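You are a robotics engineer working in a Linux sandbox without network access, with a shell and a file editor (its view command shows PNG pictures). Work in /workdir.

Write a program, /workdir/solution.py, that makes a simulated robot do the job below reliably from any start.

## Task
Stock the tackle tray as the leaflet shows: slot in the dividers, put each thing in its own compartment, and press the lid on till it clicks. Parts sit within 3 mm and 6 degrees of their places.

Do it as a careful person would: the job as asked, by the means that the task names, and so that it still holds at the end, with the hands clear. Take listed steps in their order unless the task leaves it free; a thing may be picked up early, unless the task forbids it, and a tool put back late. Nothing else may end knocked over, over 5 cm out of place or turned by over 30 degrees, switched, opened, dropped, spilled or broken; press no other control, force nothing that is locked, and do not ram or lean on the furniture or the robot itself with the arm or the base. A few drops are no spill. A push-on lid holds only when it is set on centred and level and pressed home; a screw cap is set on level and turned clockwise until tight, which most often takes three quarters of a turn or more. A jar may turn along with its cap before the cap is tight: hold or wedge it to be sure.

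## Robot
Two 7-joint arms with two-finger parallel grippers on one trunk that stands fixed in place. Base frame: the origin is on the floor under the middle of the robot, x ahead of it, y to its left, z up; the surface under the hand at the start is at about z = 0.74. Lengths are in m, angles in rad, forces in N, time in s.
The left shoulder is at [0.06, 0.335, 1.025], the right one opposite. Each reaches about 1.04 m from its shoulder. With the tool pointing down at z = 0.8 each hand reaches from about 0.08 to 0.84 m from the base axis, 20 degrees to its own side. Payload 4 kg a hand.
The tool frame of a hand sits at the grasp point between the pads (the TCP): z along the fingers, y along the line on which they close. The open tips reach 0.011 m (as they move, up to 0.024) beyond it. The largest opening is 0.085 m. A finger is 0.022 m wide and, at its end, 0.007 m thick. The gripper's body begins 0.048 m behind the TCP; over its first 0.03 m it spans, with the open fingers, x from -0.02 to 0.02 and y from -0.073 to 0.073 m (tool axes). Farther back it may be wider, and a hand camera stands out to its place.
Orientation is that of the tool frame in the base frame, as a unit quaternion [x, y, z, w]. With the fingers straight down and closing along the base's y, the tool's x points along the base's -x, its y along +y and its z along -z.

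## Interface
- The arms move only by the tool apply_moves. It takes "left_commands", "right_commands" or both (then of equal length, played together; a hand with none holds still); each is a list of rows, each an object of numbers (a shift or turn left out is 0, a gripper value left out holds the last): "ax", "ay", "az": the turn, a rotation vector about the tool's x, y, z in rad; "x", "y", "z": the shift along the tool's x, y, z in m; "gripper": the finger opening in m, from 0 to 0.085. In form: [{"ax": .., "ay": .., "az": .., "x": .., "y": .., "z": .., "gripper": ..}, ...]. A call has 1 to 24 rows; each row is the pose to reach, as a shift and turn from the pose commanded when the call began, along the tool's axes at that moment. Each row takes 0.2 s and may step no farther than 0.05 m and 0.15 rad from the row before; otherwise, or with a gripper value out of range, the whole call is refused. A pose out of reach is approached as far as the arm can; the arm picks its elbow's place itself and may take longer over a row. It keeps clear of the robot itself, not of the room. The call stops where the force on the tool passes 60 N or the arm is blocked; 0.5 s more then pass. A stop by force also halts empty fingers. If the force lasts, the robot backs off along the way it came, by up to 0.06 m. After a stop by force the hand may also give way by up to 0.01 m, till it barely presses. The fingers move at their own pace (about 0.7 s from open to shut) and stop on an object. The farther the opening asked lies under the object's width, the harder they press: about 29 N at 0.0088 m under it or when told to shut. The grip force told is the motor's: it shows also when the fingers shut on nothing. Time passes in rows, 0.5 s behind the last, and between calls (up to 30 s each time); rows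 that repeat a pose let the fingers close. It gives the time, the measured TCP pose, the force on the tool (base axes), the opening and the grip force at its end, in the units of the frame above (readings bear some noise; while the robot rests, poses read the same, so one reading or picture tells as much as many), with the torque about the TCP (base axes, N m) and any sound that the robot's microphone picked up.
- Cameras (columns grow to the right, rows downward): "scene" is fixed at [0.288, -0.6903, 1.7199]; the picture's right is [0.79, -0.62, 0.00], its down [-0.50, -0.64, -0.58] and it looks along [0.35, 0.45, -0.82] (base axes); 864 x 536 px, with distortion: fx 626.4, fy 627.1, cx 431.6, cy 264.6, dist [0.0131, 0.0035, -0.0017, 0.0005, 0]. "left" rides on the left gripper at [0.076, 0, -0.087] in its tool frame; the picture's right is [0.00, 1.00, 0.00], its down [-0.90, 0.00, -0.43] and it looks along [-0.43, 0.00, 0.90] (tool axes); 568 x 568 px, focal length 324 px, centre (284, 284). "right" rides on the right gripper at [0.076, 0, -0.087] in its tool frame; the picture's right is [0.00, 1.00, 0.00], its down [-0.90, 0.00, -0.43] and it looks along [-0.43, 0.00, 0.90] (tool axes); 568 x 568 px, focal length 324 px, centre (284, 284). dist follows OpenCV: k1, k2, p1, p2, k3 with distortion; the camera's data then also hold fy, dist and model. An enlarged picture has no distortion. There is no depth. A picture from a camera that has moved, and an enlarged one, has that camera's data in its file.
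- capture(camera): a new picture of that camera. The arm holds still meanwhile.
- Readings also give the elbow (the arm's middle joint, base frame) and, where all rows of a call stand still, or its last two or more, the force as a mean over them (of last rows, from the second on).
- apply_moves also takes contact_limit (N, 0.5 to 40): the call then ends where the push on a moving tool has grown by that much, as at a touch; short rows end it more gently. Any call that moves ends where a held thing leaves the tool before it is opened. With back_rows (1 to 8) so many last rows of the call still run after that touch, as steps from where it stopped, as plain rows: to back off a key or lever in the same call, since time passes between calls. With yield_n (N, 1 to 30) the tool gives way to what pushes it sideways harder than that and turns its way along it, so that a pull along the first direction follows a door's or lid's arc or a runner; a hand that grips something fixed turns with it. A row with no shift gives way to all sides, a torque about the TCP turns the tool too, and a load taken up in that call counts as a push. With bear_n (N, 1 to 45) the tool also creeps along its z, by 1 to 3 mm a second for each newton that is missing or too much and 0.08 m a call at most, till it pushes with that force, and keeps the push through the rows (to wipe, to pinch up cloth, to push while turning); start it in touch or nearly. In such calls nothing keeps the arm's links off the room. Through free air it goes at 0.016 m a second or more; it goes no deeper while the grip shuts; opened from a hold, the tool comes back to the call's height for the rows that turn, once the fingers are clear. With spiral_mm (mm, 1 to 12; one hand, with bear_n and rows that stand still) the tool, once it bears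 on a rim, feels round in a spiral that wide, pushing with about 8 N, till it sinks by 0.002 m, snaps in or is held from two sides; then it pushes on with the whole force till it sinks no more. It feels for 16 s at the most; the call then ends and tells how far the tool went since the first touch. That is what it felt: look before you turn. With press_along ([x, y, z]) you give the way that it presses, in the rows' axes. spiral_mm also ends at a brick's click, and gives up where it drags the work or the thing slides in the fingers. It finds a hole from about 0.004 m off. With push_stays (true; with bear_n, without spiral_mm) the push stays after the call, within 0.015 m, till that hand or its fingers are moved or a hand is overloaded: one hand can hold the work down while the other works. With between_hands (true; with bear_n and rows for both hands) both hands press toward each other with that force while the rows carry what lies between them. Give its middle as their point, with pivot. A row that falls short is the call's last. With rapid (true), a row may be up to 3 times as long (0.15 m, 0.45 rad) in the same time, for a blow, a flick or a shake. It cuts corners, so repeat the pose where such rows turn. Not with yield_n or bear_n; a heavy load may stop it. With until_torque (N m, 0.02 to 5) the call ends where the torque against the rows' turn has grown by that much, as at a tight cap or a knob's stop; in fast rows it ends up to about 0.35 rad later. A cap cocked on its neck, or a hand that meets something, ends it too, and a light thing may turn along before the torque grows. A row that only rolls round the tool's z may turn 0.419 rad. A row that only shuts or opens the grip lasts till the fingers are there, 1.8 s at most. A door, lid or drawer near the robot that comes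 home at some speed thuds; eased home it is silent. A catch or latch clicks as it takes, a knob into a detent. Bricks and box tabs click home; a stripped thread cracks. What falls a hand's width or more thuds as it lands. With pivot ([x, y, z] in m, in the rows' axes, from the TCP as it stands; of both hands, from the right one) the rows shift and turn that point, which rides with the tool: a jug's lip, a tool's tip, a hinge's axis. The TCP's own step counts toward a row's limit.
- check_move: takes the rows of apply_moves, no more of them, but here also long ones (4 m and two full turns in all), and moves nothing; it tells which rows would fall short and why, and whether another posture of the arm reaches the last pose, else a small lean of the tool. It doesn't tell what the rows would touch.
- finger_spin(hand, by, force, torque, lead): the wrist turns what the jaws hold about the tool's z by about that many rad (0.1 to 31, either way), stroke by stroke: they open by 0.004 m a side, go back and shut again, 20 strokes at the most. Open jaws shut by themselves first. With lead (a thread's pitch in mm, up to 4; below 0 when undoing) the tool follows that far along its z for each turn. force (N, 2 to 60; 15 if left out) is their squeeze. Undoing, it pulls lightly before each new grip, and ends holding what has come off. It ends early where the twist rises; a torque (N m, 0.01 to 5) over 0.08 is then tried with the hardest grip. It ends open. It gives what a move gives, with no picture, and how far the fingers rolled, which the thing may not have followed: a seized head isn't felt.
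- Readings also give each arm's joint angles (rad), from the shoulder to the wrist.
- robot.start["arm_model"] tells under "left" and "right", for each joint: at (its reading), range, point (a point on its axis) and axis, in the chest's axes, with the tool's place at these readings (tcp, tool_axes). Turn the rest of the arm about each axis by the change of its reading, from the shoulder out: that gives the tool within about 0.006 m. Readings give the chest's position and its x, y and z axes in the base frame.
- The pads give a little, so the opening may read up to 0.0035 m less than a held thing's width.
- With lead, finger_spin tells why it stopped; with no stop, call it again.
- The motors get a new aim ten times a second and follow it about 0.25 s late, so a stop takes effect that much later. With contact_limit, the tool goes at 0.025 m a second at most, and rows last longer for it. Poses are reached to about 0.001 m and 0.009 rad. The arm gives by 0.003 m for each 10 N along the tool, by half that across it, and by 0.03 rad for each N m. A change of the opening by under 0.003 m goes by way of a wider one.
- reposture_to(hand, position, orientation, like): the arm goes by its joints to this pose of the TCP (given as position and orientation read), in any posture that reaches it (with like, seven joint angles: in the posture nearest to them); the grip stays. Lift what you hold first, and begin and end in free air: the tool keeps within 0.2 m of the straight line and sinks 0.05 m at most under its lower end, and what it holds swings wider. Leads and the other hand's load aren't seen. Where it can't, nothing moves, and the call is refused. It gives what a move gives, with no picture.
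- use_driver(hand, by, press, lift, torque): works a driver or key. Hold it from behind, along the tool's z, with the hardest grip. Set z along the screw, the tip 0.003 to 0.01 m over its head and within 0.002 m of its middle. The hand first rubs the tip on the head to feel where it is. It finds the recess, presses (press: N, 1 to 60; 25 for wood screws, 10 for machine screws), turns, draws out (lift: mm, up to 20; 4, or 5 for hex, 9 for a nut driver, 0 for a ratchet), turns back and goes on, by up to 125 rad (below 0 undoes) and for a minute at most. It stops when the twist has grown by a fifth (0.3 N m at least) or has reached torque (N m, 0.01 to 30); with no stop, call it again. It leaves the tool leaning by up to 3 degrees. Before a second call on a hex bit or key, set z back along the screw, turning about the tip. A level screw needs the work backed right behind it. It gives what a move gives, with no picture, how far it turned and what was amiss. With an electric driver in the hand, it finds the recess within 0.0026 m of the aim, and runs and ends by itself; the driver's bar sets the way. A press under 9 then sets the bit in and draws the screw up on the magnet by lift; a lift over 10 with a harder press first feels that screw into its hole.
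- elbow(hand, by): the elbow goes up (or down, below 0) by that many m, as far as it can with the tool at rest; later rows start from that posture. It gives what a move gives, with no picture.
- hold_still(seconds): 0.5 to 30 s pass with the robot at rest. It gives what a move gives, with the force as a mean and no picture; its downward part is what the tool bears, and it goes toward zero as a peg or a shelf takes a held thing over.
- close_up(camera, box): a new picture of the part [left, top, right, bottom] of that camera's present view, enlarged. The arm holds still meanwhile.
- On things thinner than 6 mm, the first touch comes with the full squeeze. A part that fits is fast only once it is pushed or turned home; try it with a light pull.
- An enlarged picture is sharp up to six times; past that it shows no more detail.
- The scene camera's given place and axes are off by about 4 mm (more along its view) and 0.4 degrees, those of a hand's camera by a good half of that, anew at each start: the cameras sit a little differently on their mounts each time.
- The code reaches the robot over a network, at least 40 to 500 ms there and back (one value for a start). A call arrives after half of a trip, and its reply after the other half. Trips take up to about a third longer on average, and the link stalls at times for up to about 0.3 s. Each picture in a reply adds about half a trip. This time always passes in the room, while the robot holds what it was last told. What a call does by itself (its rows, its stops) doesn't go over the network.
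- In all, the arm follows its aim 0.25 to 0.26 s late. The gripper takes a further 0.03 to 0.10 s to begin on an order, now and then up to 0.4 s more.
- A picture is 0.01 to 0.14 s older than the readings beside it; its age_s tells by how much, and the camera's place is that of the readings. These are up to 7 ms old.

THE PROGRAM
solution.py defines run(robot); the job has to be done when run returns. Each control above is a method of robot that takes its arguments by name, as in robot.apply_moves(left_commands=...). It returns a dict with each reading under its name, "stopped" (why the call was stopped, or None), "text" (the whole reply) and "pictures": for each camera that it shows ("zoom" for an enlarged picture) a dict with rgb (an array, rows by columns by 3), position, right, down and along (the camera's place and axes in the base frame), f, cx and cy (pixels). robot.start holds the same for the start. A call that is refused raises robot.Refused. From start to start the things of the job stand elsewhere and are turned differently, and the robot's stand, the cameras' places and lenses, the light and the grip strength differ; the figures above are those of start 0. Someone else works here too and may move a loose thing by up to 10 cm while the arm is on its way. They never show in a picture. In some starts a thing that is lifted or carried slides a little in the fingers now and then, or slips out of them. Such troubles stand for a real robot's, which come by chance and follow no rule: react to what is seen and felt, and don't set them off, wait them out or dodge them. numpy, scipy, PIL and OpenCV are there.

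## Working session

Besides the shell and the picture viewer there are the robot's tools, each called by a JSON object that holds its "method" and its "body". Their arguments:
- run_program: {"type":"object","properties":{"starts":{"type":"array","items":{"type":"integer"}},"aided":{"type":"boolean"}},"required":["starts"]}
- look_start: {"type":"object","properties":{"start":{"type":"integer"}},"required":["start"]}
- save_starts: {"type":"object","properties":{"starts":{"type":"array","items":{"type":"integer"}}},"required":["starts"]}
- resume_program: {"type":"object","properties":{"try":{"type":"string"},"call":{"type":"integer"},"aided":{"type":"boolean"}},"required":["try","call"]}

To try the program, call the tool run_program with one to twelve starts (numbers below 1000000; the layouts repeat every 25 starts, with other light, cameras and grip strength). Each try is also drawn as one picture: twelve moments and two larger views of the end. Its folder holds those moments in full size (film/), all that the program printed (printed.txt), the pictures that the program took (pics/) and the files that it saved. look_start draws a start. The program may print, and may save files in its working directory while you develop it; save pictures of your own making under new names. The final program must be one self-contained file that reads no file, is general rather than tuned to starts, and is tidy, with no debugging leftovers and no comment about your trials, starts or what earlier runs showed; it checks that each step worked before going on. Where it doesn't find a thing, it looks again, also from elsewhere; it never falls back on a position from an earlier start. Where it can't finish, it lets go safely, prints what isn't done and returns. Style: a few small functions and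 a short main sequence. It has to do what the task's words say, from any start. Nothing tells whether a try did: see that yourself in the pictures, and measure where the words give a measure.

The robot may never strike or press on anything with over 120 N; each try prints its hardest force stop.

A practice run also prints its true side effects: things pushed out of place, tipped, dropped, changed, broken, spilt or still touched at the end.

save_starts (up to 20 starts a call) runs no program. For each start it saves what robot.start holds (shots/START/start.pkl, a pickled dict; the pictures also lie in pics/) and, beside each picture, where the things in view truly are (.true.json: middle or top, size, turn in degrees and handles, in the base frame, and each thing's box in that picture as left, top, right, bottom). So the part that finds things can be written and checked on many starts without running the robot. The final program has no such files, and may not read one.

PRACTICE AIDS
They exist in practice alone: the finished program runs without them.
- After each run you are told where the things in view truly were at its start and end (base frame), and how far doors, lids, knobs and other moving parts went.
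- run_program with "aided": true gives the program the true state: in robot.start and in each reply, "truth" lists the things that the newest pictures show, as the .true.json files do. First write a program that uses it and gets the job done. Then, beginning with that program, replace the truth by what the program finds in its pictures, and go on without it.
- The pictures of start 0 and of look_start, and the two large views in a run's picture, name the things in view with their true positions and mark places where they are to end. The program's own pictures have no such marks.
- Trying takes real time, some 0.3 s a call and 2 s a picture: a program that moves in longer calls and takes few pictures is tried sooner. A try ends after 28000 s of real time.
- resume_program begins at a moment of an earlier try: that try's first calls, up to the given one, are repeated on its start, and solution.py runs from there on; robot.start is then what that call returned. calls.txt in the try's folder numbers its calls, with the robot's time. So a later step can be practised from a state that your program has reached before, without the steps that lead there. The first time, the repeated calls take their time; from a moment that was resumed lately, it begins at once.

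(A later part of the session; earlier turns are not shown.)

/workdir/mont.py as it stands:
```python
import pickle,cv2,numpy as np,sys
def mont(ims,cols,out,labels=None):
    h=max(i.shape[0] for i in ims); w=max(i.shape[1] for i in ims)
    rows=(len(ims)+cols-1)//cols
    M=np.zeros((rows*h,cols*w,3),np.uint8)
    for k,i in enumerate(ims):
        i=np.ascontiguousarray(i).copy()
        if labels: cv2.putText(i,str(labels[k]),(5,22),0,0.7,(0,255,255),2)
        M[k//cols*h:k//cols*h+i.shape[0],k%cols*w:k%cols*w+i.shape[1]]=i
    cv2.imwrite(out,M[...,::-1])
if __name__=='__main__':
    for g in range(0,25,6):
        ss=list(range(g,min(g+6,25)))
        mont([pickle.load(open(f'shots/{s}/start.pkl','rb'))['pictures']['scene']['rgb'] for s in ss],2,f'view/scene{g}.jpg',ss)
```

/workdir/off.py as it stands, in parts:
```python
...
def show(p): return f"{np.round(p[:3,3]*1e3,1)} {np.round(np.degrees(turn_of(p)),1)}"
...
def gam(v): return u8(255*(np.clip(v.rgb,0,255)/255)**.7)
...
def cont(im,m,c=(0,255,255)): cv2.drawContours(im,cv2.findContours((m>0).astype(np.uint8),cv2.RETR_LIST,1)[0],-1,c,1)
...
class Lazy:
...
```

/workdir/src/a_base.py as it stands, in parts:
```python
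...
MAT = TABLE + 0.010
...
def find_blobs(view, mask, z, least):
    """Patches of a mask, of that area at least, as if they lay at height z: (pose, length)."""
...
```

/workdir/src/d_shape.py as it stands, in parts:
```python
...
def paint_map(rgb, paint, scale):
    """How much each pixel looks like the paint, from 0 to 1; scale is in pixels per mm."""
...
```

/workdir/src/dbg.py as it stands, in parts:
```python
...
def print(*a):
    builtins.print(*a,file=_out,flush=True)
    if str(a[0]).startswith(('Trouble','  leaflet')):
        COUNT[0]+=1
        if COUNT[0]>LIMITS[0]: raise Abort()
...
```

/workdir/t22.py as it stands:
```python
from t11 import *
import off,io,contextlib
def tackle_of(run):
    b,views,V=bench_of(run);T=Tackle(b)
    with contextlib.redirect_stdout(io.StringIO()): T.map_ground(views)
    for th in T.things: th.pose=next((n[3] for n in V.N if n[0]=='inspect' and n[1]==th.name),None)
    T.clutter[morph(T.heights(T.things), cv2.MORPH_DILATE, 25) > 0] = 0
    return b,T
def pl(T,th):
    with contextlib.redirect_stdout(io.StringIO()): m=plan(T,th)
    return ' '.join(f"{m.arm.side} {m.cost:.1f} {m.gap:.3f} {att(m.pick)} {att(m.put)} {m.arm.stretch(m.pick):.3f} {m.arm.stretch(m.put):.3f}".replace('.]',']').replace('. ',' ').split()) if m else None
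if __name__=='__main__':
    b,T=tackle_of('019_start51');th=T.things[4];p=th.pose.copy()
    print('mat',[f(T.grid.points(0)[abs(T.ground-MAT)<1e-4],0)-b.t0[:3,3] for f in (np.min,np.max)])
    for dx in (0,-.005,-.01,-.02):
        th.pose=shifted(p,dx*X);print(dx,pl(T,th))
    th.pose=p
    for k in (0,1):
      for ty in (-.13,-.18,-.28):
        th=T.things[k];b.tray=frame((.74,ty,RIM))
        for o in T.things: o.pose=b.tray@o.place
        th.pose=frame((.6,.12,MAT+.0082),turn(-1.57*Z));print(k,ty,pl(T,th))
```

```bash
cd /workdir && cat src/g_lid.py src/h_main.py src/dbg.py src/x_full.py src/x_mix.py src/x_drop.py; cat sm.sh fl.sh
```

```text
# ---------------------------------------------------------------- the lid
# Its frame lies in the middle of the underside of its skirt, with y along the handle.

LID_HALF, LID_TOP, HANDLE_TOP = np.array([0.0944, 0.1394]), 0.0098, 0.028
LID_CORNERS = np.c_[LID_HALF * [(1, 1), (-1, 1), (-1, -1), (1, -1)], [LID_TOP] * 4]
LID_FRAME = along_lines([(0.98 * a + 0.02 * b, 0.02 * a + 0.98 * b) for a, b in zip(LID_CORNERS, np.roll(LID_CORNERS, 1, 0))], 0.004)
LID = box((*-LID_HALF - 0.0013, 0), (*LID_HALF + 0.0013, LID_TOP))
LID_PLACE = frame(-0.007 * Z)
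HANDLE = along_lines([[(x, -0.03, HANDLE_TOP), (x, 0.03, HANDLE_TOP)] for x in (-0.003, 0, 0.003)], 0.004)


def navy(rgb):
    """How much bluer than the mat and the wood each pixel is."""
    red, green, blue = np.moveaxis(rgb, -1, 0)
    return np.maximum(100 * (blue - np.maximum(red, 0.5 * (red + green))) / (cv2.blur(green, (15, 15)) + 15), 0)


def match_lid(view, pose, reach):
    return match_strips(view, navy(view.rgb), pose, LID_FRAME, 0.0026, reach, 1.0)


def match_lid_outline(view, pose, reach):
    return match_outline(view, navy(view.rgb), pose, LID, reach, 1.0)


def fit_lid(views, pose):
    leeway = [0.007] * 3 + [0.05] * 3
    pose, count = fit_pose(match_lid, views, pose, leeway, (0.01, 0.005, 0.002))
    print('  lid',[v.n for v in views],show(pose),count)
    if count < 50:
        raise Trouble("the lid is not where it was")
    return fit_pose(match_lid_outline, views, pose, leeway, (0.003, 0.001))[0]


def spot_lid(view, z):
    grid = Grid(view.pose[:3, 3], 0.4, 0.002)
    points = grid.points(z + LID_TOP)
    response = np.minimum(sample(navy(view.rgb), view.project(points)) / 20, 1) * view.shows(points)
    response = cv2.morphologyEx(response, cv2.MORPH_TOPHAT, np.ones((13, 13)))
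    return find_pattern(grid, response, z, np.r_[LID_FRAME[0], HANDLE[0]], np.radians(np.arange(-90, 90, 1.5)))


def find_lid(bench):
    arm = bench.right
    for x, y in ((-0.1, -0.36), (-0.05, -0.1), (-0.1, -0.55), (0.05, -0.4)):
        arm.face(placed(bench.tray, (x, y, 0)), 0.34, slant=-0.2)
        view = arm.snap()
        pose, score = max((spot_lid(view, z) for z in np.linspace(MAT, RIM, 3)), key=lambda found: found[1])
        print('  spot lid',show(pose),score)
        if score > 0.25:
            views = []
            for twist in (1.2, -1.2):
                arm.face(pose[:3, 3], 0.28, twist, -0.35)
                views.append(arm.snap())
            return fit_lid(views, pose)
    raise Trouble("the lid was not found")


def take_lid(bench):
    """Pinch the lid's handle; gives the tool's pose in the lid's frame."""
    arm, hold = bench.right, pinch(0.0135 * Z, attitude(-np.pi / 2), 0.014)
    pose = find_lid(bench)
    grasp = min((nudged(pose @ hold, [0, 0, 0, 0, 0, half]) for half in (0, np.pi)), key=lambda grasp: abs(arm.roll(grasp)))
    arm.travel(shifted(grasp, 0.025 * Z), gap=0.04)
    arm.home_in(shifted(grasp, 0.025 * Z))
    view = arm.snap()
    print('  handle',np.median(sample(navy(view.rgb), view.project(placed(pose, HANDLE[0])))))
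    if np.median(sample(navy(view.rgb), view.project(placed(pose, HANDLE[0])))) < 12:
        raise Trouble("the lid has moved")
    arm.take(grasp, 0.014)
    return hold


def set_lid_on(bench, hold):
    """Lower the lid, centred and level, until its skirt is round the rim."""
    arm = bench.right
    arm.travel(bench.tray @ frame(0.03 * Z) @ hold)
    for aside in 0.0012 * np.array([0 * X, 0 * X, Y, -Y, X, -X]):
        arm.move(bench.tray @ frame(0.012 * Z) @ hold, pace=0.005)
        expected = arm.pose @ np.linalg.inv(hold)
        hold = np.linalg.inv(fit_lid(bench.two_views(arm, expected[:3, 3], 0.3), expected)) @ arm.pose
        print('  in hand',between(expected,arm.pose @ np.linalg.inv(hold))*1e3)
        above = bench.tray @ frame(aside + 0.005 * Z) @ hold
        arm.home_in(above, 0.0004)
        arm.feel(above, shifted(above, -0.02 * Z), limit=5, pace=0.001)
        print('  set',(arm.pose - bench.tray @ hold)[:3, 3]*1e3,extra(arm))
        if (arm.pose - bench.tray @ hold)[2, 3] < -0.0045:
            return
    raise Trouble("the lid does not go over the rim")


def close_lid(bench):
    arm = bench.right
    print('lid')
    bench.watch(arm.other)
    set_lid_on(bench, take_lid(bench))
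    for force in (22, 30, 38):
        arm.feel(shifted(arm.aim, -0.02 * Z), limit=force, pace=0.001)
        print('  press',force,arm.pose[:3,3]*1e3,extra(arm))
        if clicked := any(sound in arm.reply["text"] for sound in ("snap", "click")):
            break
    arm.release(0.04)
    pose = fit_lid(bench.two_views(arm, bench.tray[:3, 3], 0.3), bench.tray @ LID_PLACE)
    print('  end',between(bench.tray @ LID_PLACE,pose)*1e3)
    if not clicked or (apart(pose, bench.tray @ LID_PLACE) > TOLERANCE).any():
        raise Trouble("the lid has not clicked home")


# ---------------------------------------------------------------- the job

def do_job(bench):
    """Work through the leaflet's steps; gives what is left undone."""
    if not bench.attempt(bench.calibrate):
        return "the dividers, the tackle and the lid"
    tackle = Tackle(bench)
    for count in range(len(SLOTS)):
        if not bench.attempt(slot_divider, tackle, count, tries=8):
            return f"{len(SLOTS) - count} of the dividers, the tackle and the lid"
    stock(tackle)
    if missing := [thing.name for thing in tackle.things if not thing.done]:
        return f"the {', the '.join(missing)} and the lid"
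    undone = [f"the exact placing of the {thing.name}" for thing in tackle.things if (thing.error > TOLERANCE).any()]
    return " and ".join(undone + ["the lid"] * (not bench.attempt(close_lid, bench)))


def run(robot):
    bench = Bench(robot)
    undone = do_job(bench)
    bench.attempt(bench.withdraw)
    print(f"Not done: {undone}." if undone else "The tray is stocked and its lid has clicked on.")
# ---- debug
import pickle, time
LOG=[]
def keep(tag,v,**k):
    d=dict(v.__dict__);d['rgb']=d['grey']=None;d['free']=cv2.imencode('.png',v.free)[1];d['raw']=cv2.imencode('.png',v.raw)[1];LOG.append((tag,d,k))
_vi=View.__init__
def _init(self,picture,arm):
    _vi(self,picture,arm);self.raw=picture['rgb'];self.tool=arm.pose;self.gap=arm.gap;self.other=(arm.other.pose,arm.other.gap);self.cast=arm.cast.copy();self.side=arm.side;self.n=len(LOG);self.t=arm.reply['t'];keep('v',self)
View.__init__=_init
np.set_printoptions(suppress=True,linewidth=200,precision=2)
def show(p): return f"{np.round(p[:3,3]*1e3,1)} {np.round(np.degrees(turn_of(p)),2)}"
def extra(arm): return [l[:150] for l in arm.reply['text'].split('\n') if not l.startswith(('left_','right_','t:','chest')) and 'joints allow' not in l and 'as was asked' not in l]
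import builtins
_out=open('out.txt','w')
COUNT=[0]
class Abort(Exception): pass
def print(*a):
    builtins.print(*a,file=_out,flush=True)
    if str(a[0]).startswith(('Trouble','  leaflet')):
        COUNT[0]+=1
        if COUNT[0]>LIMITS[0]: raise Abort()
LIMITS=[12,3000,4200]
T0=time.time();SPENT={}
def clock(): return f"wall {time.time()-T0:.0f} cpu {time.process_time():.0f} "+' '.join(f'{k[:5]} {n}/{s:.0f}' for k,(n,s) in SPENT.items())
class Timed:
    def __init__(s,robot): s.robot=robot;s.start=robot.start;s.Refused=robot.Refused
    def __getattr__(s,k):
        def f(**kw):
            t=time.time();r=getattr(s.robot,k)(**kw);n,x=SPENT.get(k,(0,0));SPENT[k]=(n+1,x+time.time()-t)
            if 'heard' in r['text']: print('  HEARD',[l for l in r['text'].split('\n') if 'heard' in l],r.get('t'))
            if r.get('t',0)>LIMITS[1] or time.time()-T0>LIMITS[2]: raise Abort()
            return r
        return f
NOTES=[]
def note(tag,name,views,pose): NOTES.append((tag,name,[v.n for v in views],pose))
def tilt(p): return np.degrees(np.arccos(np.clip(p[2,2],-1,1)))
def att(p): return f"{np.round(p[:3,3]*1e3)} {np.round(Rotation.from_matrix(p[:3,:3]@attitude(0)).as_euler('ZXY',degrees=True))}"
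_run=run
def run(robot):
  try: _run(Timed(robot))
  except Abort: print('ABORT')
  except Exception:
    import traceback;print(traceback.format_exc())
  finally: print('END',clock());pickle.dump((LOG,NOTES),open('log.pkl','wb'))
LIMITS[:]=[16,3200,4500]
_run=run
_e=enter_slot;DROP=[0,0]
def enter_slot(bench,place,hold,by_ends):
    DROP[0]+=1;r=bench.right
    if DROP[0]==DROP[1]:
        d=((bench.tray@place)-r.aim)[:3,3];d[1]-=rng.uniform(.01,.1);d[0]-=rng.choice([0,0,.01,.02]);d[2]=.07
        print('  DROP',DROP[0],d*1e3)
        r.move(shifted(r.aim,.06*Z),r.eased(shifted(r.aim,d)),rest=0);r.taken_at=None;r.grip(.03);raise Slip('let fall')
    _e(bench,place,hold,by_ends)
def run(robot):
  global rng
  rng=np.random.default_rng(int(abs(robot.start['pictures']['scene']['position'][0])*1e6));DROP[1]=rng.integers(1,9)*(rng.random()<.5)
  try: _run(Timed(robot))
  except Abort: print('ABORT')
  except Exception:
    import traceback;print(traceback.format_exc())
  finally: print('END',clock());pickle.dump((LOG,NOTES),open('log.pkl','wb'))
LIMITS[:]=[14,1150,1900]
_e=enter_slot;DROP=[0]
def enter_slot(bench,place,hold,by_ends):
    r=bench.right
    if DROP[0]:
        DROP[0]=0;goal=bench.tray@place@frame(.052*Z)@hold
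        over=[r.eased(shifted(p,(TRAVEL-p[2,3])*Z)) for p in (r.aim,goal) if p[2,3]<TRAVEL]
        poses=(r.path([*over,goal],.04)+[goal])[:24];k=rng.integers(1,max(2,len(poses)-2))
        rows=[dict(zip(("x","y","z","ax","ay","az"),between(r.aim,p).tolist())) for p in poses];rows[k]['gripper']=.02
        print('  DROP',k,len(poses),poses[k][:3,3]*1e3)
        r.read(r.robot.apply_moves(right_commands=rows));r.aim=r.pose if r.reply['stopped'] else poses[-1];r.taken_at=None;raise Slip('let fall')
    _e(bench,place,hold,by_ends)
def _run(robot):
    b=Bench(robot);b.attempt(b.calibrate);T=Tackle(b);ks=rng.choice(8,2,replace=False)
    for count in range(8):
        DROP[0]=count in ks
        if not b.attempt(slot_divider,T,count,tries=8): return print('Not done')
    b.attempt(b.withdraw);print('all stocked')
def run(robot):
  global rng
  rng=np.random.default_rng(int(abs(robot.start['pictures']['scene']['position'][0])*1e6))
  try: _run(Timed(robot))
  except Abort: print('ABORT')
  except Exception:
    import traceback;print(traceback.format_exc())
  finally: print('END',clock());pickle.dump((LOG,NOTES),open('log.pkl','wb'))
#!/bin/bash
for d in runs/$1*; do echo "== ${d#runs/}"; awk '/^[a-z]/{n=$1" "$2" "$3} /Trouble|Traceback|Error|ABORT|END|Not done|stocked|BLOCKED|HEARD|DROP|REPOSTURE/{print n": "$0}' $d/out.txt | sed 's/ at \[.*\] t / t /; s/  */ /g; s/ cpu.*//' | cut -c1-140; done
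#!/bin/bash
awk '/^swivel/{exit} /  inspect/{p=1} /^divider/{p=0} p' runs/$1/out.txt | grep -vE "slid|track|RIBS|released|  put|leaflet|sighted" | sed "s/ at \[.*\] t / t /; s/ tray \[.*//; s/  */ /g; s/\[ /[/g; s/ \]/]/g; s/\['.*//; s/ moved .*//" | sed -E 's/([1-9][0-9]*\.[0-9])[0-9]+/\1/g; s/\.([] ])/\1/g' | cut -c1-110
```

```bash
cd /workdir && for n in 188 196 183; do echo "=== $n"; ./fl.sh 035_start$n | head -70; done
```

```text
=== 188
 inspect right [39, 40] [619.8 -133.4 774.1] [-9.3 -139.6 -110.7] tilt 103
 fallen 15.6 0.002 [622 -130 801] [-3 -5 5]
 lift 12.1 0.0573 [622 -147 798] [-95 -12 22]
 drag right -0.3 0.0028 [620 -133 818] [-4 0 0] [17.0 -40.0 -0] -85.9 [0.23 -0.47 16.7] [-0.7 0.2 -1.2]
 inspect right [47, 48] [630.4 -117.1 754.9] [-0.1 0.05 101.4] tilt 0
 fallen 146.8 0.0573 [611 -121 773] [-169 0 50]
 lift 37.2 0.034 [631 -124 778] [-72 0 -34]
 drag right 1.5 0 [630 -117 780] [101 0 0] [6.2 -56.3 0] -11.2 [-0.8 0.19 -0.37] [-1.8 -0.4 -0.3]
 dragged [0.07 -0.25 0.1] [1.4 0.1 3.2]
 inspect right [49, 50] [637.1 -160.4 762.8] [-3.6 -17.5 91.0] tilt 16
 fallen 4.1 0.0573 [646 -163 784] [3 9 20]
Trouble: the fingers took no proper hold t 356.2
 inspect right [55, 56] [637 -165.1 754.7] [-0.01 0.02 91.8] tilt 0
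 fallen 122.3 0.0573 [651 -165 774] [2 0 34]
 lift 4.9 0.0573 [637 -165 775] [2 0 -29]
 took 56.3 [0.69 -0.18 -2.0 -1.0 5.5 3.5] [0.7 -0.1 3.3]
 staged [0.42 0.39 0.92] [0.1 -1 0.2] 56.3
 inspect right [57, 58] [516.7 75.6 751.3] [0.03 -0.05 -14.9] tilt 0
 fallen 5.1 0.0573 [513 62 770] [-105 0 34]
 took 56.8 [0.9 -0.46 -3.3 4.1 -6.3 3.9] [-0.2 0.7 3.7]
 in hand [-0.63 -2.3 -1.4 19.2 7.8 38.2] 76.0 [61, 62]
 BLOCKED [-0.3 1.2 34.0] []
 in hand [0.76 -2.1 -1.2 10.8 19.6 -40.2] 76.0 [64, 65]
 seat [0.43 -0.28 -4.8] []
 check 66 None
Trouble: the divider does not stand in its slot t 491.1
 inspect right [71, 72] [695.2 -105.7 754.8] [0.06 0.01 0.15] tilt 0
 fallen 46.4 0.0573 [695 -124 773] [-90 0 46]
 lift 4.7 0.034 [691 -106 778] [0 0 -29]
Trouble: the fingers took no proper hold t 538.8
 inspect right [77, 78] [696.6 -117.6 755.5] [0.01 -0.05 -1.0] tilt 0
 fallen 45.7 0.0573 [696 -136 774] [-91 0 46]
 lift 4.0 0.034 [692 -118 779] [-1 0 -29]
 took 33.1 [0.91 0.08 -0.42 -4.8 -2.7 -3.1] [-0.5 -0.3 1.8]
Trouble: what was held slipped out t 588.0
 inspect right [83, 84] [696.8 -130.4 755.3] [0.05 -0.02 -3.6] tilt 0
 fallen 46.0 0.0573 [696 -149 774] [-94 -0 46]
 lift 6.0 0.034 [695 -130 779] [170 0 29]
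Trouble: the fingers took no proper hold t 636.5
 inspect right [89, 90] [696 -140.7 754.7] [-0.02 -0.01 -4.6] tilt 0
 fallen 46.6 0.0573 [695 -159 773] [-95 0 46]
 lift 6.7 0.034 [695 -140 778] [168 0 29]
Trouble: the fingers took no proper hold t 689.6
 inspect right [95, 96] [689.8 -169 755.4] [-0.02 -0 -8.1] tilt 0
 fallen 45.8 0.0573 [687 -187 774] [-98 -0 46]
 lift 5.9 0.034 [688 -169 779] [-8 0 -29]
Trouble: the fingers took no proper hold t 740.4
Not done
END wall 1191 cpu 82 apply 278/887 captu 52/99 close 45/83
=== 196
 inspect right [33, 34] [576.9 -151.8 755] [0.06 -0.04 -119.3] tilt 0
 fallen 46.6 0.0573 [560 -142 773] [151 0 50]
 lift 26.8 0.0573 [584 -156 775] [158 0 -29]
 drag right 1.2 0.0028 [577 -152 780] [61 0 0] [0.55 -22.9 -0] 29.7 [0.47 -0.02 0.01] [0.2 0.3 0.2]
 inspect right [41, 42] [577.2 -152.7 755.3] [-0.21 -0.02 60.5] tilt 0
 fallen 46.4 0.0573 [560 -143 773] [151 -0 50]
 lift 26.5 0.0573 [570 -149 775] [-23 0 -29]
 drag right 1.1 0.0028 [577 -153 781] [61 0 0] [0.34 -22.2 -0] 29.8 [-0.99 -0.07 -0.24] [-0.5 -0.9 0.6]
 dragged [-0.04 0.18 -0.6] [0.5 0.6 2.7]
 inspect right [43, 44] [577.5 -153.8 754.8] [-0.08 -0.1 60.8] tilt 0
 fallen 46.9 0.0573 [560 -144 773] [151 -0 50]
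 lift 27.0 0.0573 [571 -150 775] [-22 0 -29]
 drag right 1.2 0.0028 [578 -154 780] [61 0 0] [0.3 -22.3 0] 29.7 [0.3 1.4 -0.2] [0.9 0 0]
 inspect right [45, 46] [577.5 -154 755.1] [0.07 0.15 -119.4] tilt 0
 fallen 46.5 0.0573 [560 -144 773] [151 0 50]
 lift 26.6 0.0573 [584 -158 775] [157 0 -29]
 drag right 1.1 0.0028 [577 -154 780] [61 0 0] [0.18 -22.3 -0] 29.8 [-0.49 -1.0 -0.33] [-0.3 -0.1 0.1]
 dragged [0.42 -0.94 -0.3] [-1.4 -1.4 3.4]
 inspect right [47, 48] [577.3 -154.8 755.4] [-0.34 -0.41 61.1] tilt 1
Trouble: the fallen divider could not be taken t 387.8
 inspect right [53, 54] [577.1 -154.9 755.1] [-0.02 -0.06 60.9] tilt 0
 fallen 46.6 0.0573 [560 -145 773] [151 -0 50]
 lift 26.7 0.0573 [570 -151 775] [-22 0 -29]
 drag right 1.2 0.0028 [577 -155 780] [61 0 0] [0.37 -22.2 -0] 29.7 [0.6 -0.9 -0.27] [-0.2 -0.6 1]
 dragged [0.13 0.02 -0.1] [-0.7 0.1 4.4]
 inspect right [55, 56] [577.4 -154.9 755.6] [0.13 0.07 61.3] tilt 0
 fallen 46.0 0.0573 [560 -145 773] [151 0 50]
 lift 26.1 0.0573 [571 -151 776] [-22 0 -29]
 drag right 1.0 0.0028 [577 -155 781] [61 0 0] [0.27 -22.2 -0] 29.2 [-0.09 0.69 -1.1] [-0.1 0.4 0.3]
 dragged [0.23 0.05 0] [0.4 0.2 2.8]
 inspect right [57, 58] [577.5 -156.6 755.2] [-0.11 -0.08 -118.8] tilt 0
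 fallen 46.4 0.0573 [560 -147 773] [151 0 50]
 lift 26.5 0.0573 [584 -160 775] [158 0 -29]
 drag right 1.1 0.0028 [578 -157 780] [61 0 0] [0.52 -22.1 -0] 29.6 [-0.22 0.38 -0.28] [-0.5 0.3 -0.1]
 dragged [0.28 0.27 -0.5] [1.8 -0.6 3.2]
 inspect right [59, 60] [577.8 -156.8 755.5] [-0.04 0.01 61.5] tilt 0
 fallen 46.1 0.0573 [561 -147 773] [152 -0 50]
 lift 26.1 0.0573 [585 -161 776] [-22 0 29]
 drag right 1.1 0.0028 [578 -157 781] [62 0 0] [0.52 -23.1 -0] 29.3 [-0.07 0.36 -0.79] [-0.4 0.1 0.9]
 dragged [0.08 0.15 -0.1] [0.7 0.8 2.7]
 inspect right [61, 62] [578.2 -158 755.4] [-0 -0.11 -118.1] tilt 0
Trouble: the fallen divider could not be taken t 542.1
 inspect right [67, 68] [578 -157.7 754.6] [0.02 -0.05 61.6] tilt 0
 fallen 47.1 0.0573 [561 -148 772] [152 0 50]
 lift 27.2 0.0573 [571 -154 775] [-21 0 -29]
 drag right 1.3 0.0028 [578 -158 780] [62 0 0] [0.5 -22.3 0] 29.3 [0.08 -1.2 0.03] [-0.2 -0.2 0.5]
 dragged [0.4 -0.11 -0.2] [0.4 0.4 2.7]
 inspect right [69, 70] [578 -158.6 755] [0.11 0.19 -118.4] tilt 0
 fallen 46.7 0.0573 [561 -149 773] [152 0 50]
 lift 26.8 0.0573 [585 -162 775] [158 0 -29]
 drag right 1.2 0.0028 [578 -159 780] [62 0 0] [0.41 -22.1 0] 29.4 [0.03 0.68 -0.08] [-0.5 -0.4 1.4]
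 dragged [0.09 0.23 -0.2] [-0.5 1.1 3.3]
 inspect right [71, 72] [578.1 -159.1 755.2] [-0.4 0.28 -118.6] tilt 0
 fallen 46.4 0.0573 [561 -150 773] [151 -0 50]
 lift 26.5 0.0573 [585 -163 775] [158 0 -29]
 drag right 1.1 0.0028 [578 -159 780] [61 0 0] [0.62 -22.1 -0] 29.7 [-0.15 -0.22 -0.5] [0.4 -0.1 0.5]
 dragged [0.18 0.26 -0.2] [-0.1 0.4 3.1]
 inspect right [73, 74] [578.3 -160 755.5] [-0.03 -0.68 61.2] tilt 1
 fallen 46.1 0.0573 [561 -151 773] [151 0 50]
 lift 26.2 0.0573 [571 -156 776] [-22 0 -29]
 drag right 1.1 0.0028 [578 -160 781] [61 0 0] [0.64 -22.1 -0] 29.9 [0.31 -0.93 -0.8] [0 0.3 -0.3]
 dragged [0.26 -0.14 -0.1] [-1.1 0.2 2.6]
 inspect right [75, 76] [579.1 -161.5 755.4] [0.4 0.03 -118.3] tilt 0
Trouble: the fallen divider could not be taken t 696.1
 inspect right [81, 82] [578.9 -161.6 755] [0.67 0.34 61.5] tilt 1
 fallen 46.7 0.0573 [562 -152 773] [152 -0 50]
 lift 26.8 0.0573 [572 -158 775] [-22 0 -29]
 drag right 1.2 0.0028 [579 -162 780] [62 0 0] [0.77 -22.2 0] 29.9 [-1.1 1.0 -0.17] [-1.5 0.6 0.5]
 dragged [-0.37 -0.1 -0.3] [0 0.7 2.7]
 inspect right [83, 84] [579.8 -162.1 755.1] [-0 -0.14 -117.3] tilt 0
=== 183
 inspect right [71, 72] [525.4 -205.2 764.2] [0.77 1.6 -0.39] tilt 2
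 fallen 3.7 0.0573 [525 -225 782] [-90 0 50]
 took 57.1 [-0.25 -0.01 -0.37 -0.19 -7.1 2.8] [0.3 0.4 0.8]
 in hand [0.22 0.27 -0.09 52.9 3.5 -10.4] 78.0 [75, 76]
 seat [1.3 -0.76 0.2] []
 check 77 [0 -0.13 0 0 0 2.0]
 inspect right [85, 86] [553.2 88.4 766.7] [36.3 -126.4 -91.7] tilt 108
 inspect right [92, 93] [552.8 86.9 766.3] [73.7 13.7 18.0] tilt 75
Trouble: no divider was found t 558.6
 inspect right [113, 114] [552.6 86.5 766.8] [-21.6 97.4 -130.0] tilt 74
Trouble: no divider was found t 645.0
 inspect right [129, 130] [554 91.5 770.2] [110.8 12.1 -6.8] tilt 111
 inspect right [136, 137] [552.3 92.3 766.6] [-1.7 145.4 -98.9] tilt 111
Trouble: no divider was found t 756.6
 inspect right [152, 153] [552.1 92.5 766.1] [111.2 3.4 3.4] tilt 111
 inspect right [159, 160] [552.1 92.5 767.2] [3.5 -98.8 -144.5] tilt 69
Trouble: no divider was found t 870.4
 inspect right [175, 176] [552 92.7 766.5] [109.4 11.4 10.3] tilt 110
 inspect right [182, 183] [554.9 90.8 765.9] [101.5 2.8 2.3] tilt 102
Trouble: no divider was found t 983.1
 inspect right [203, 204] [552.3 92.5 766.7] [6.4 -99.8 -147.3] tilt 68
Trouble: no divider was found t 1071.4
 inspect right [224, 225] [554.8 90.8 766] [101.6 3.1 2.2] tilt 102
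ABORT
END wall 1803 cpu 107 apply 382/1189 captu 172/316 close 54/92
```

```bash
cd /workdir && ls runs/035_start188 && sed -n 1,5p runs/035_start188/calls.txt | cut -c1-200; awk '{for(i=1;i<=NF;i++) if($i ~ /^[0-9]+\.[0-9]+$/){t=$i;break}} t>520 && t<542' runs/035_start188/calls.txt | cut -c1-220; grep -h "took 3[0-9]\." runs/03*/out.txt | grep -v "took 3[0-2]\." | head -20; grep -h -A2 "lift .* 0.034" runs/03[2-5]*/out.txt | grep -E "lift|took|Trouble|drag" | cut -c1-110 | head -60
```

```text
calls.txt
film
film.png
log.pkl
out.txt
pics
printed.txt
solution.py
1 5.4 s apply_moves
2 6.7 s apply_moves
3 12.3 s apply_moves
4 13.6 s apply_moves
5 17.0 s apply_moves
268 520.6 s apply_moves
269 520.8 s close_up
270 526.7 s apply_moves
271 527.7 s apply_moves
272 528.8 s apply_moves
273 529.9 s apply_moves
274 530.9 s apply_moves
275 533.4 s apply_moves
276 534.6 s apply_moves
277 536.5 s apply_moves
278 538.8 s apply_moves
  took 33.0 [-0.74  0.04  0.64 -3.15 -3.62 -1.81] [-0.2  0.4  0.6]
  took 34.4 [-0.1  -1.4  -0.25  0.32 -0.37  1.81] [ 0.7  0.6 -0.2]
  took 33.1 [ 0.91  0.08 -0.42 -4.82 -2.71 -3.19] [-0.5 -0.3  1.8]
  took 34.5 [-1.15  0.6   1.09 -3.7  -0.15 -6.39] [-0.3  0.6  1.9]
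  lift 1.6 0.034 [ 624. -193.  797.] [151.  -5.  16.]
  lift 18.6 0.034 [ 636. -192.  783.] [-33.   8.  35.]
  drag right -0.3 0.0028 [ 625. -181.  793.] [-39.   0.   0.] [  0.83 -17.65  -0.  ] -51.8 [-0.21  0.23  8.67]
  lift 2.0 0.034 [ 631. -189.  794.] [150.  -4.  -1.]
Trouble: the fingers met something. at [ 692.2  183.3 1001.2] [ 631.5 -191.   810.8] t 938.3
  lift 2.1 0.034 [ 631. -189.  793.] [150.  -4.  -1.]
Trouble: the fingers met something. at [693.2 184.2 998.9] [ 631.6 -190.7  810. ] t 990.7
  lift 16.6 0.034 [ 624. -192.  789.] [-41.  16. -18.]
  drag right -0.3 0.0028 [ 624. -183.  805.] [-43.   0.   0.] [  0.69 -15.65  -0.  ] -47.4 [-0.16 -0.31 -2.07]
  lift 18.8 0.034 [ 623. -187.  782.] [-32.  -4. -26.]
  drag right 0.0 0.0028 [ 620. -188.  786.] [-25.   0.   0.] [  3.36 -12.99  -0.  ] -65.7 [ 0.99  0.25 18.67] 
  lift 20.8 0.034 [ 628. -185.  790.] [-33. -10. -11.]
  drag right -0.3 0.0028 [ 623. -186.  804.] [-36.   0.   0.] [  0.26 -14.2   -0.  ] -54.9 [-0.01  0.62 -1.25]
  lift 25.3 0.034 [ 627. -187.  786.] [162.  13.  26.]
  drag right -0.3 0.0028 [ 621. -190.  797.] [-27.   0.   0.] [  1.54 -11.44  -0.  ] -63.6 [0.49 0.39 7.36] [ 
  lift 34.3 0.034 [ 579. -104.  779.] [112.   1. -30.]
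  drag right 0.9 0.0028 [ 581. -110.  782.] [105.   0.   0.] [  2.09 -30.64  -0.  ] -14.6 [-1.12  0.07 -1.73] 
  lift 42.7 0.034 [588. -98. 779.] [99.  0. 29.]
  drag right 1.4 0.0028 [ 588. -102.  781.] [93.  0. -6.] [ -5.41 -32.43  -0.  ] -1.8 [-1.78  0.36 -0.58] [-0.
  lift 9.7 0.034 [ 549. -348.  782.] [  7. -29. -20.]
  lift 8.8 0.034 [ 549. -348.  783.] [  7. -29. -20.]
  lift 0.8 0.034 [ 557. -198.  784.] [ -0.  -1. -14.]
  lift 43.5 0.034 [ 672. -164.  778.] [-90.   0. -29.]
  drag right 1.3 0.0028 [ 672. -165.  780.] [90.  0.  0.] [  5.73 -60.41   0.  ] 0.7 [-0.14  1.58  0.51] [ 0.1
  lift 26.9 0.034 [ 580. -346.  790.] [-1.  3.  9.]
  drag right -0.3 0.0028 [ 576. -346.  799.] [6. 0. 0.] [  0.32 -23.14  -0.  ] 84.4 [-0.13 -1.03 -7.03] [ 0.4 
  lift 40.5 0.034 [ 575. -348.  781.] [ -7.  -0. -29.]
  drag right 0.7 0.0028 [ 576. -348.  782.] [0. 0. 0.] [ -0.01 -21.05  -0.  ] 89.7 [-0.13 -0.32  9.43] [-0.6  
  lift 40.4 0.034 [ 575. -348.  781.] [  1.   0. -29.]
  drag right 0.6 0.0028 [ 576. -348.  783.] [1. 0. 0.] [  0.18 -21.27  -0.  ] 89.4 [-0.11 -0.14  8.87] [-0.9 -
  lift 28.0 0.034 [ 581. -346.  789.] [ 0.  3. 11.]
  drag right -0.3 0.0028 [ 576. -346.  798.] [6. 0. 0.] [  0.48 -23.11  -0.  ] 83.7 [ 0.22  0.22 -5.88] [-0.9 
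  lift 27.1 0.034 [ 581. -346.  790.] [-1.  3. 10.]
  drag right -0.2 0.002 [ 577. -346.  799.] [5. 0. 0.] [  0.46 -23.17  -0.  ] 84.8 [ 0.13 -0.22 -6.81] [-0.4 -
  lift 27.2 0.034 [ 581. -347.  790.] [ 1.  4. 10.]
  drag right -0.3 0.0028 [ 577. -347.  799.] [7. 0. 0.] [  0.5  -23.14  -0.  ] 83.5 [-0.32 -0.2  -6.98] [ 0.  
  lift 26.2 0.034 [ 582. -348.  790.] [ 1.  6. 11.]
  drag right -0.3 0.0028 [ 577. -347.  799.] [6. 0. 0.] [  0.66 -22.88  -0.  ] 84.1 [ 1.05 -0.13 -7.3 ] [0.5 0
  lift 40.3 0.034 [ 577. -349.  781.] [  0.   0. -29.]
  drag right 0.7 0.0028 [ 578. -349.  783.] [0. 0. 0.] [  0.65 -20.93  -0.  ] 89.9 [0.35 0.4  9.49] [-0.6  0.7
  lift 26.6 0.034 [ 582. -347.  790.] [0. 4. 9.]
  drag right -0.3 0.0028 [ 578. -347.  799.] [6. 0. 0.] [  0.54 -23.06  -0.  ] 84.1 [ 0.57  0.37 -7.2 ] [ 0.4 
  lift 41.7 0.034 [ 579. -347.  780.] [ 11.   0. -29.]
  drag right 1.0 0.0012 [ 580. -347.  782.] [11.  0.  0.] [ -0.78 -24.51  -0.  ] 80.0 [-0.54  0.65 10.39] [-0.
  lift 28.7 0.034 [ 583. -348.  789.] [ 0.  2. 10.]
  drag right -0.3 0.0028 [ 579. -348.  797.] [7. 0. 0.] [  0.56 -23.24  -0.  ] 84.0 [ 0.45  0.22 -5.32] [-1.1 
  lift 26.6 0.034 [ 584. -350.  790.] [-0.  5. 11.]
  drag right -0.3 0.0028 [ 579. -349.  799.] [6. 0. 0.] [  0.57 -22.84  -0.  ] 85.1 [ 0.07  0.82 -6.89] [-0.7 
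  lift 41.9 0.034 [ 579. -347.  780.] [  9.   0. -29.]
  drag right 1.2 0 [ 581. -347.  782.] [9. 0. 0.] [ -0.59 -24.63  -0.  ] 81.4 [-0.91  0.73 10.19] [-0.1 -0.4  
  lift 27.4 0.034 [ 583. -349.  790.] [0. 3. 9.]
  drag right -0.3 0.0028 [ 579. -349.  799.] [6. 0. 0.] [  0.78 -23.29  -0.  ] 84.2 [-0.86  0.55 -7.08] [ 0.1 
  lift 37.2 0.034 [ 631. -124.  778.] [-72.   0. -34.]
  drag right 1.5 0 [ 630. -117.  780.] [101.   0.   0.] [  6.23 -56.35   0.  ] -11.2 [-0.8   0.19 -0.37] [-1.8
  lift 4.7 0.034 [ 691. -106.  778.] [  0.   0. -29.]
  lift 4.0 0.034 [ 692. -118.  779.] [ -1.   0. -29.]
  took 33.1 [ 0.91  0.08 -0.42 -4.82 -2.71 -3.19] [-0.5 -0.3  1.8]
  lift 6.0 0.034 [ 695. -130.  779.] [170.   0.  29.]
  lift 6.7 0.034 [ 695. -140.  778.] [168.   0.  29.]
  lift 5.9 0.034 [ 688. -169.  779.] [ -8.   0. -29.]
```

```bash
cd /workdir && cat t26.py | head -50; cat off.py; grep -n "DROP\|^divider" runs/035_start183/out.txt | head -20
```

```text
from t22 import *
import off
class Stop(Exception): pass
def stop(tag):
    def f(*a,**k): print('   ->',tag,[x for x in a if isinstance(x,np.ndarray)]);raise Stop()
    return f
off.pick_up=stop('pick');off.carry=stop('carry');off.drag=stop('drag');off.att=att
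P=lambda a,c:frame(np.array(a,float)/1e3,turn(np.radians(np.array(c,float))))
def go(b,T,pose,lane=0,span=(0,0)):
    s=Thing('f',PLATE,'orange',lane,span,pose);t=time.time()
    try: take_stray(T,s,top_holds(b,slot_place(-1,-2)))
    except Stop: pass
for run,p in (('034_start9',P([559.2,-357.7,761.7],[142.9,.6,-.6])),('034_start157',P([507,23,761],[36,0,0])),('021_start76',P([597,-256.9,760.5],[143.93,1.33,-.72])),('021_start83',P([567.7,-112,757.8],[0,10.43,-.8])),('021_start86',P([563.8,32.1,751.5],[0,.65,-.46])),('021_start91',P([524.5,-125.9,751.9],[1.56,3.56,179.69])),('034_start150',P([627.9,-288.4,751.4],[-.9,1.2,0]))):
    b,T=tackle_of(run);print(run,show(b.tray));go(b,T,p)
import glob,sys,os
def load_src(*names):
    return ''.join(open(f'/workdir/src/{n}.py').read() for n in names)
exec(''.join(open(f).read() for f in sorted(glob.glob('/workdir/src/[a-h]_*.py'))))
import pickle,time
from mont import mont
np.set_printoptions(suppress=True,linewidth=200,precision=2)
def show(p): return f"{np.round(p[:3,3]*1e3,1)} {np.round(np.degrees(turn_of(p)),1)}"
def load(run):
    LOG,M=pickle.load(open(f'{run}/log.pkl','rb'));V=[]
    for tag,d,k in LOG:
        v=View.__new__(View);v.__dict__.update(d);v.raw=cv2.imdecode(d['raw'],1);v.rgb=v.raw.astype(np.float32)/d['cast'];V.append(v)
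        if 'free' not in d:
            v.free=np.ones(v.rgb.shape[:2],np.uint8);v.free[max(0,int(v.centre[1]+.6*v.focal)):]=0;v.hide(placed(v.tool,hand_boxes(v.gap)[:6]));v.free=cv2.erode(v.free,np.ones((int(v.focal/80)+3,)*2),borderValue=0)
        else: v.free=cv2.imdecode(d['free'],0)
    return V,M
def u8(a): return np.ascontiguousarray(np.clip(a,0,255).astype(np.uint8))
def gam(v): return u8(255*(np.clip(v.rgb,0,255)/255)**.7)
def dots(im,px,c=(0,255,255),r=1):
    for p in px: cv2.circle(im,tuple(np.round(np.clip(p,-99,9999)*16).astype(int).tolist()),int(r*16),c,-1,cv2.LINE_AA,4)
def cont(im,m,c=(0,255,255)): cv2.drawContours(im,cv2.findContours((m>0).astype(np.uint8),cv2.RETR_LIST,1)[0],-1,c,1)
def small(im,n=400): return cv2.resize(im,(n,n*im.shape[0]//im.shape[1]),interpolation=cv2.INTER_AREA)
def kind(name):
    sh={'minnow':MINNOW,'crankbait':CRANKBAIT,'bobber':BOBBER,'sinker':SINKER}[name.split()[1]]
    return sh,{'round':'red','bell':'lead'}.get(name.split()[0],name.split()[0])
def draw(v,sh,p,n=200,zoom=True):
    im=gam(v);dots(im,v.project(placed(p,outline(v,p,sh.hull,60 if v.focal>400 else 16)[0])),r=v.focal/1000)
    for paint,S,w in sh.patches:
        if w>1.5 and v.focal>400:
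            vis=(S[:,3:]@p[:3,:3].T)@(v.pose[:3,3]-p[:3,3])>0;dots(im,v.project(placed(p,S[vis,:3]))[::2],(255,0,255),1)
    if zoom:
        h=int((np.ptp(sh.hull,axis=0).max()/2+.012)*v.focal/np.linalg.norm(v.pose[:3,3]-p[:3,3]))
        im=cv2.getRectSubPix(im,(2*h,2*h),tuple(np.clip(v.project(p[:3,3]),0,567).tolist()))
    return small(im,n)
def tilt(p): return np.degrees(np.arccos(np.clip(p[2,2],-1,1)))
TH={t.name:t for t in leaflet()+[Thing('fallen divider',PLATE,'orange',0,(0,0))]}
def note(*a):pass
def att(p): return f"{np.round(p[:3,3]*1e3)} {np.round(Rotation.from_matrix(p[:3,:3]@attitude(0)).as_euler('ZXY',degrees=True))}"
class Lazy:
    def __init__(s,run):
        run=glob.glob(f'/workdir/runs/{run}*')[0] if '/' not in run else run
        s.LOG,s.N=pickle.load(open(f'{run}/log.pkl','rb'))
    def __getitem__(s,k):
        d=s.LOG[k][1];v=View.__new__(View);v.__dict__.update(d);v.raw=cv2.imdecode(d['raw'],1);v.rgb=v.raw.astype(np.float32)/d['cast'];v.free=cv2.imdecode(d['free'],0);v.grey=v.rgb.mean(2);return v
    def note(s,k): return next((n for n in s.N if k in n[2]),None)
3:divider 0
9:divider 1
15:divider 2
17:  DROP 4 9 [620.3  -80.88 860.  ]
19:divider 2
26:divider 3
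32:divider 4
38:divider 5
40:  DROP 2 7 [ 554.55 -204.65  860.  ]
42:divider 5
49:divider 6
70:divider 7
74:divider 7
78:divider 7
83:divider 7
88:divider 7
93:divider 7
97:divider 7
```

```bash
cd /workdir && cat vw.py; python vw.py 568 2 035_start183 80 81 && echo ok
```

```text
# usage: vw.py size cols run k k k [run k k]   (k with 'f' suffix = full frame)
from off import *
n,cols=int(sys.argv[1]),int(sys.argv[2]);ims=[];lab=[]
for a in sys.argv[3:]:
    if '_' in a: V=Lazy(a);continue
    k=int(a.rstrip('f'));N=V.note(k);lab.append(a)
    ims.append(draw(V[k],TH[N[1]].shape,N[3],n,zoom='f' not in a) if N else small(gam(V[k]),n))
mont(ims,cols,'view/a.jpg',lab)
ok
```

```bash
cd /workdir && sed -n 15,22p runs/035_start183/out.txt | cut -c1-150; cat > t27.py <<'E'
from off import *
V=Lazy('035_start183');ims=[]
for k in range(20,30):
    v=V[k];print(k,v.side,round(v.focal),v.pose[:3,3])
for k in (23,24):
    v=V[k];m=paint_map(v.rgb,'peach',1);im=gam(v);cont(im,m>.5);ims.append(im)
    print([(show(p),l) for p,l in find_blobs(v,m,MAT+.012,1e-4)])
mont(ims,2,'view/a.jpg',['a','b'])
E
python t27.py
```

```text
divider 2
  took [518.3 -75.8 767. ] [0.   0.   0.11] 1.9 [-0.99  0.52 -0.12  4.   -2.   -6.02]
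  DROP 4 9 [620.3  -80.88 860.  ]
Trouble: let fall. at [689.3 163.1 994.6] [689.5 -84.7 849.6] t 147.9
divider 2
  check 25 None
  took [ 520.6 -111.7  767. ] [0.   0.   0.12] 1.8 [ 0.98  0.75  0.28  2.    2.   -3.86]
  in hand [-1.45 -0.06  1.2  -0.53  1.57  0.55] 78.0 [31, 32] tray [ 688.9 -129.1  790. ] [0.   0.   0.15]
20 right 324 [ 0.7  -0.08  0.93]
21 right 324 [ 0.56 -0.11  1.01]
22 right 1082 [ 0.6  -0.07  0.92]
23 right 324 [ 0.75 -0.18  1.14]
24 right 324 [ 0.74 -0.11  1.04]
25 right 324 [ 0.69 -0.08  0.97]
26 right 324 [ 0.71 -0.04  1.09]
27 right 324 [ 0.78 -0.17  1.09]
28 right 324 [ 0.56 -0.11  1.01]
29 right 1082 [ 0.6  -0.11  0.92]
[('[553.1  86.2 762. ] [0.  0.  7.1]', 0.05904825592041016), ('[519.5  -4.2 762. ] [  0.   0. 180.]', 0.04), ('[618.  -35.5 762. ] [  0.    0.  178.6]', 0.05934849929809571), ('[618.9 -73.5 762. ] [  0.    0.  177.1]', 0.05848855209350586), ('[ 513.  -112.2  762. ] [  0.   0. 180.]', 0.077), ('[ 513.  -148.2  762. ] [  0.   0. 180.]', 0.075), ('[ 513.5 -184.2  762. ] [  0.   0. 180.]', 0.076), ('[ 912.  -211.2  762. ] [ 0.  0. 90.]', 0.027), ('[ 513.5 -219.7  762. ] [  0.   0. 180.]', 0.078), ('[ 513.  -255.7  762. ] [  0.   0. 180.]', 0.077), ('[ 845.8 -145.4  762. ] [ 0.   0.  90.8]', 0.5627555541992187)]
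[('[553.6  84.7 762. ] [0.  0.  7.7]', 0.05981563949584961), ('[844.2  34.9 762. ] [ 0.   0.  87.4]', 0.07901036071777344), ('[830.3  43.5 762. ] [ 0.   0.  87.1]', 0.1280894012451172), ('[629.7 -36.  762. ] [0. 0. 0.]', 0.035), ('[616.2 -76.  762. ] [  0.   0. 180.]', 0.062), ('[522.2 -76.5 762. ] [  0.   0. 180.]', 0.046), ('[818.2  21.5 762. ] [ 0.  0. 90.]', 0.228), ('[ 516.2 -112.   762. ] [  0.   0. 180.]', 0.078), ('[ 521.7 -148.   762. ] [  0.   0. 180.]', 0.065), ('[ 526.7 -183.   762. ] [  0.   0. 180.]', 0.055), ('[ 893.7 -200.5  762. ] [ 0.  0. 90.]', 0.014), ('[ 891.7 -221.5  762. ] [ 0.  0. 90.]', 0.014), ('[ 532.2 -220.   762. ] [  0.   0. 180.]', 0.046), ('[ 923.2 -222.8  762. ] [  0.    0.  101.3]', 0.028652376174926757), ('[ 539.5 -252.   762. ] [  0.    0.  107.7]', 0.03166805458068848), ('[ 832.8 -154.3  762. ] [ 0.   0.  87.1]', 0.36175930786132815)]
```

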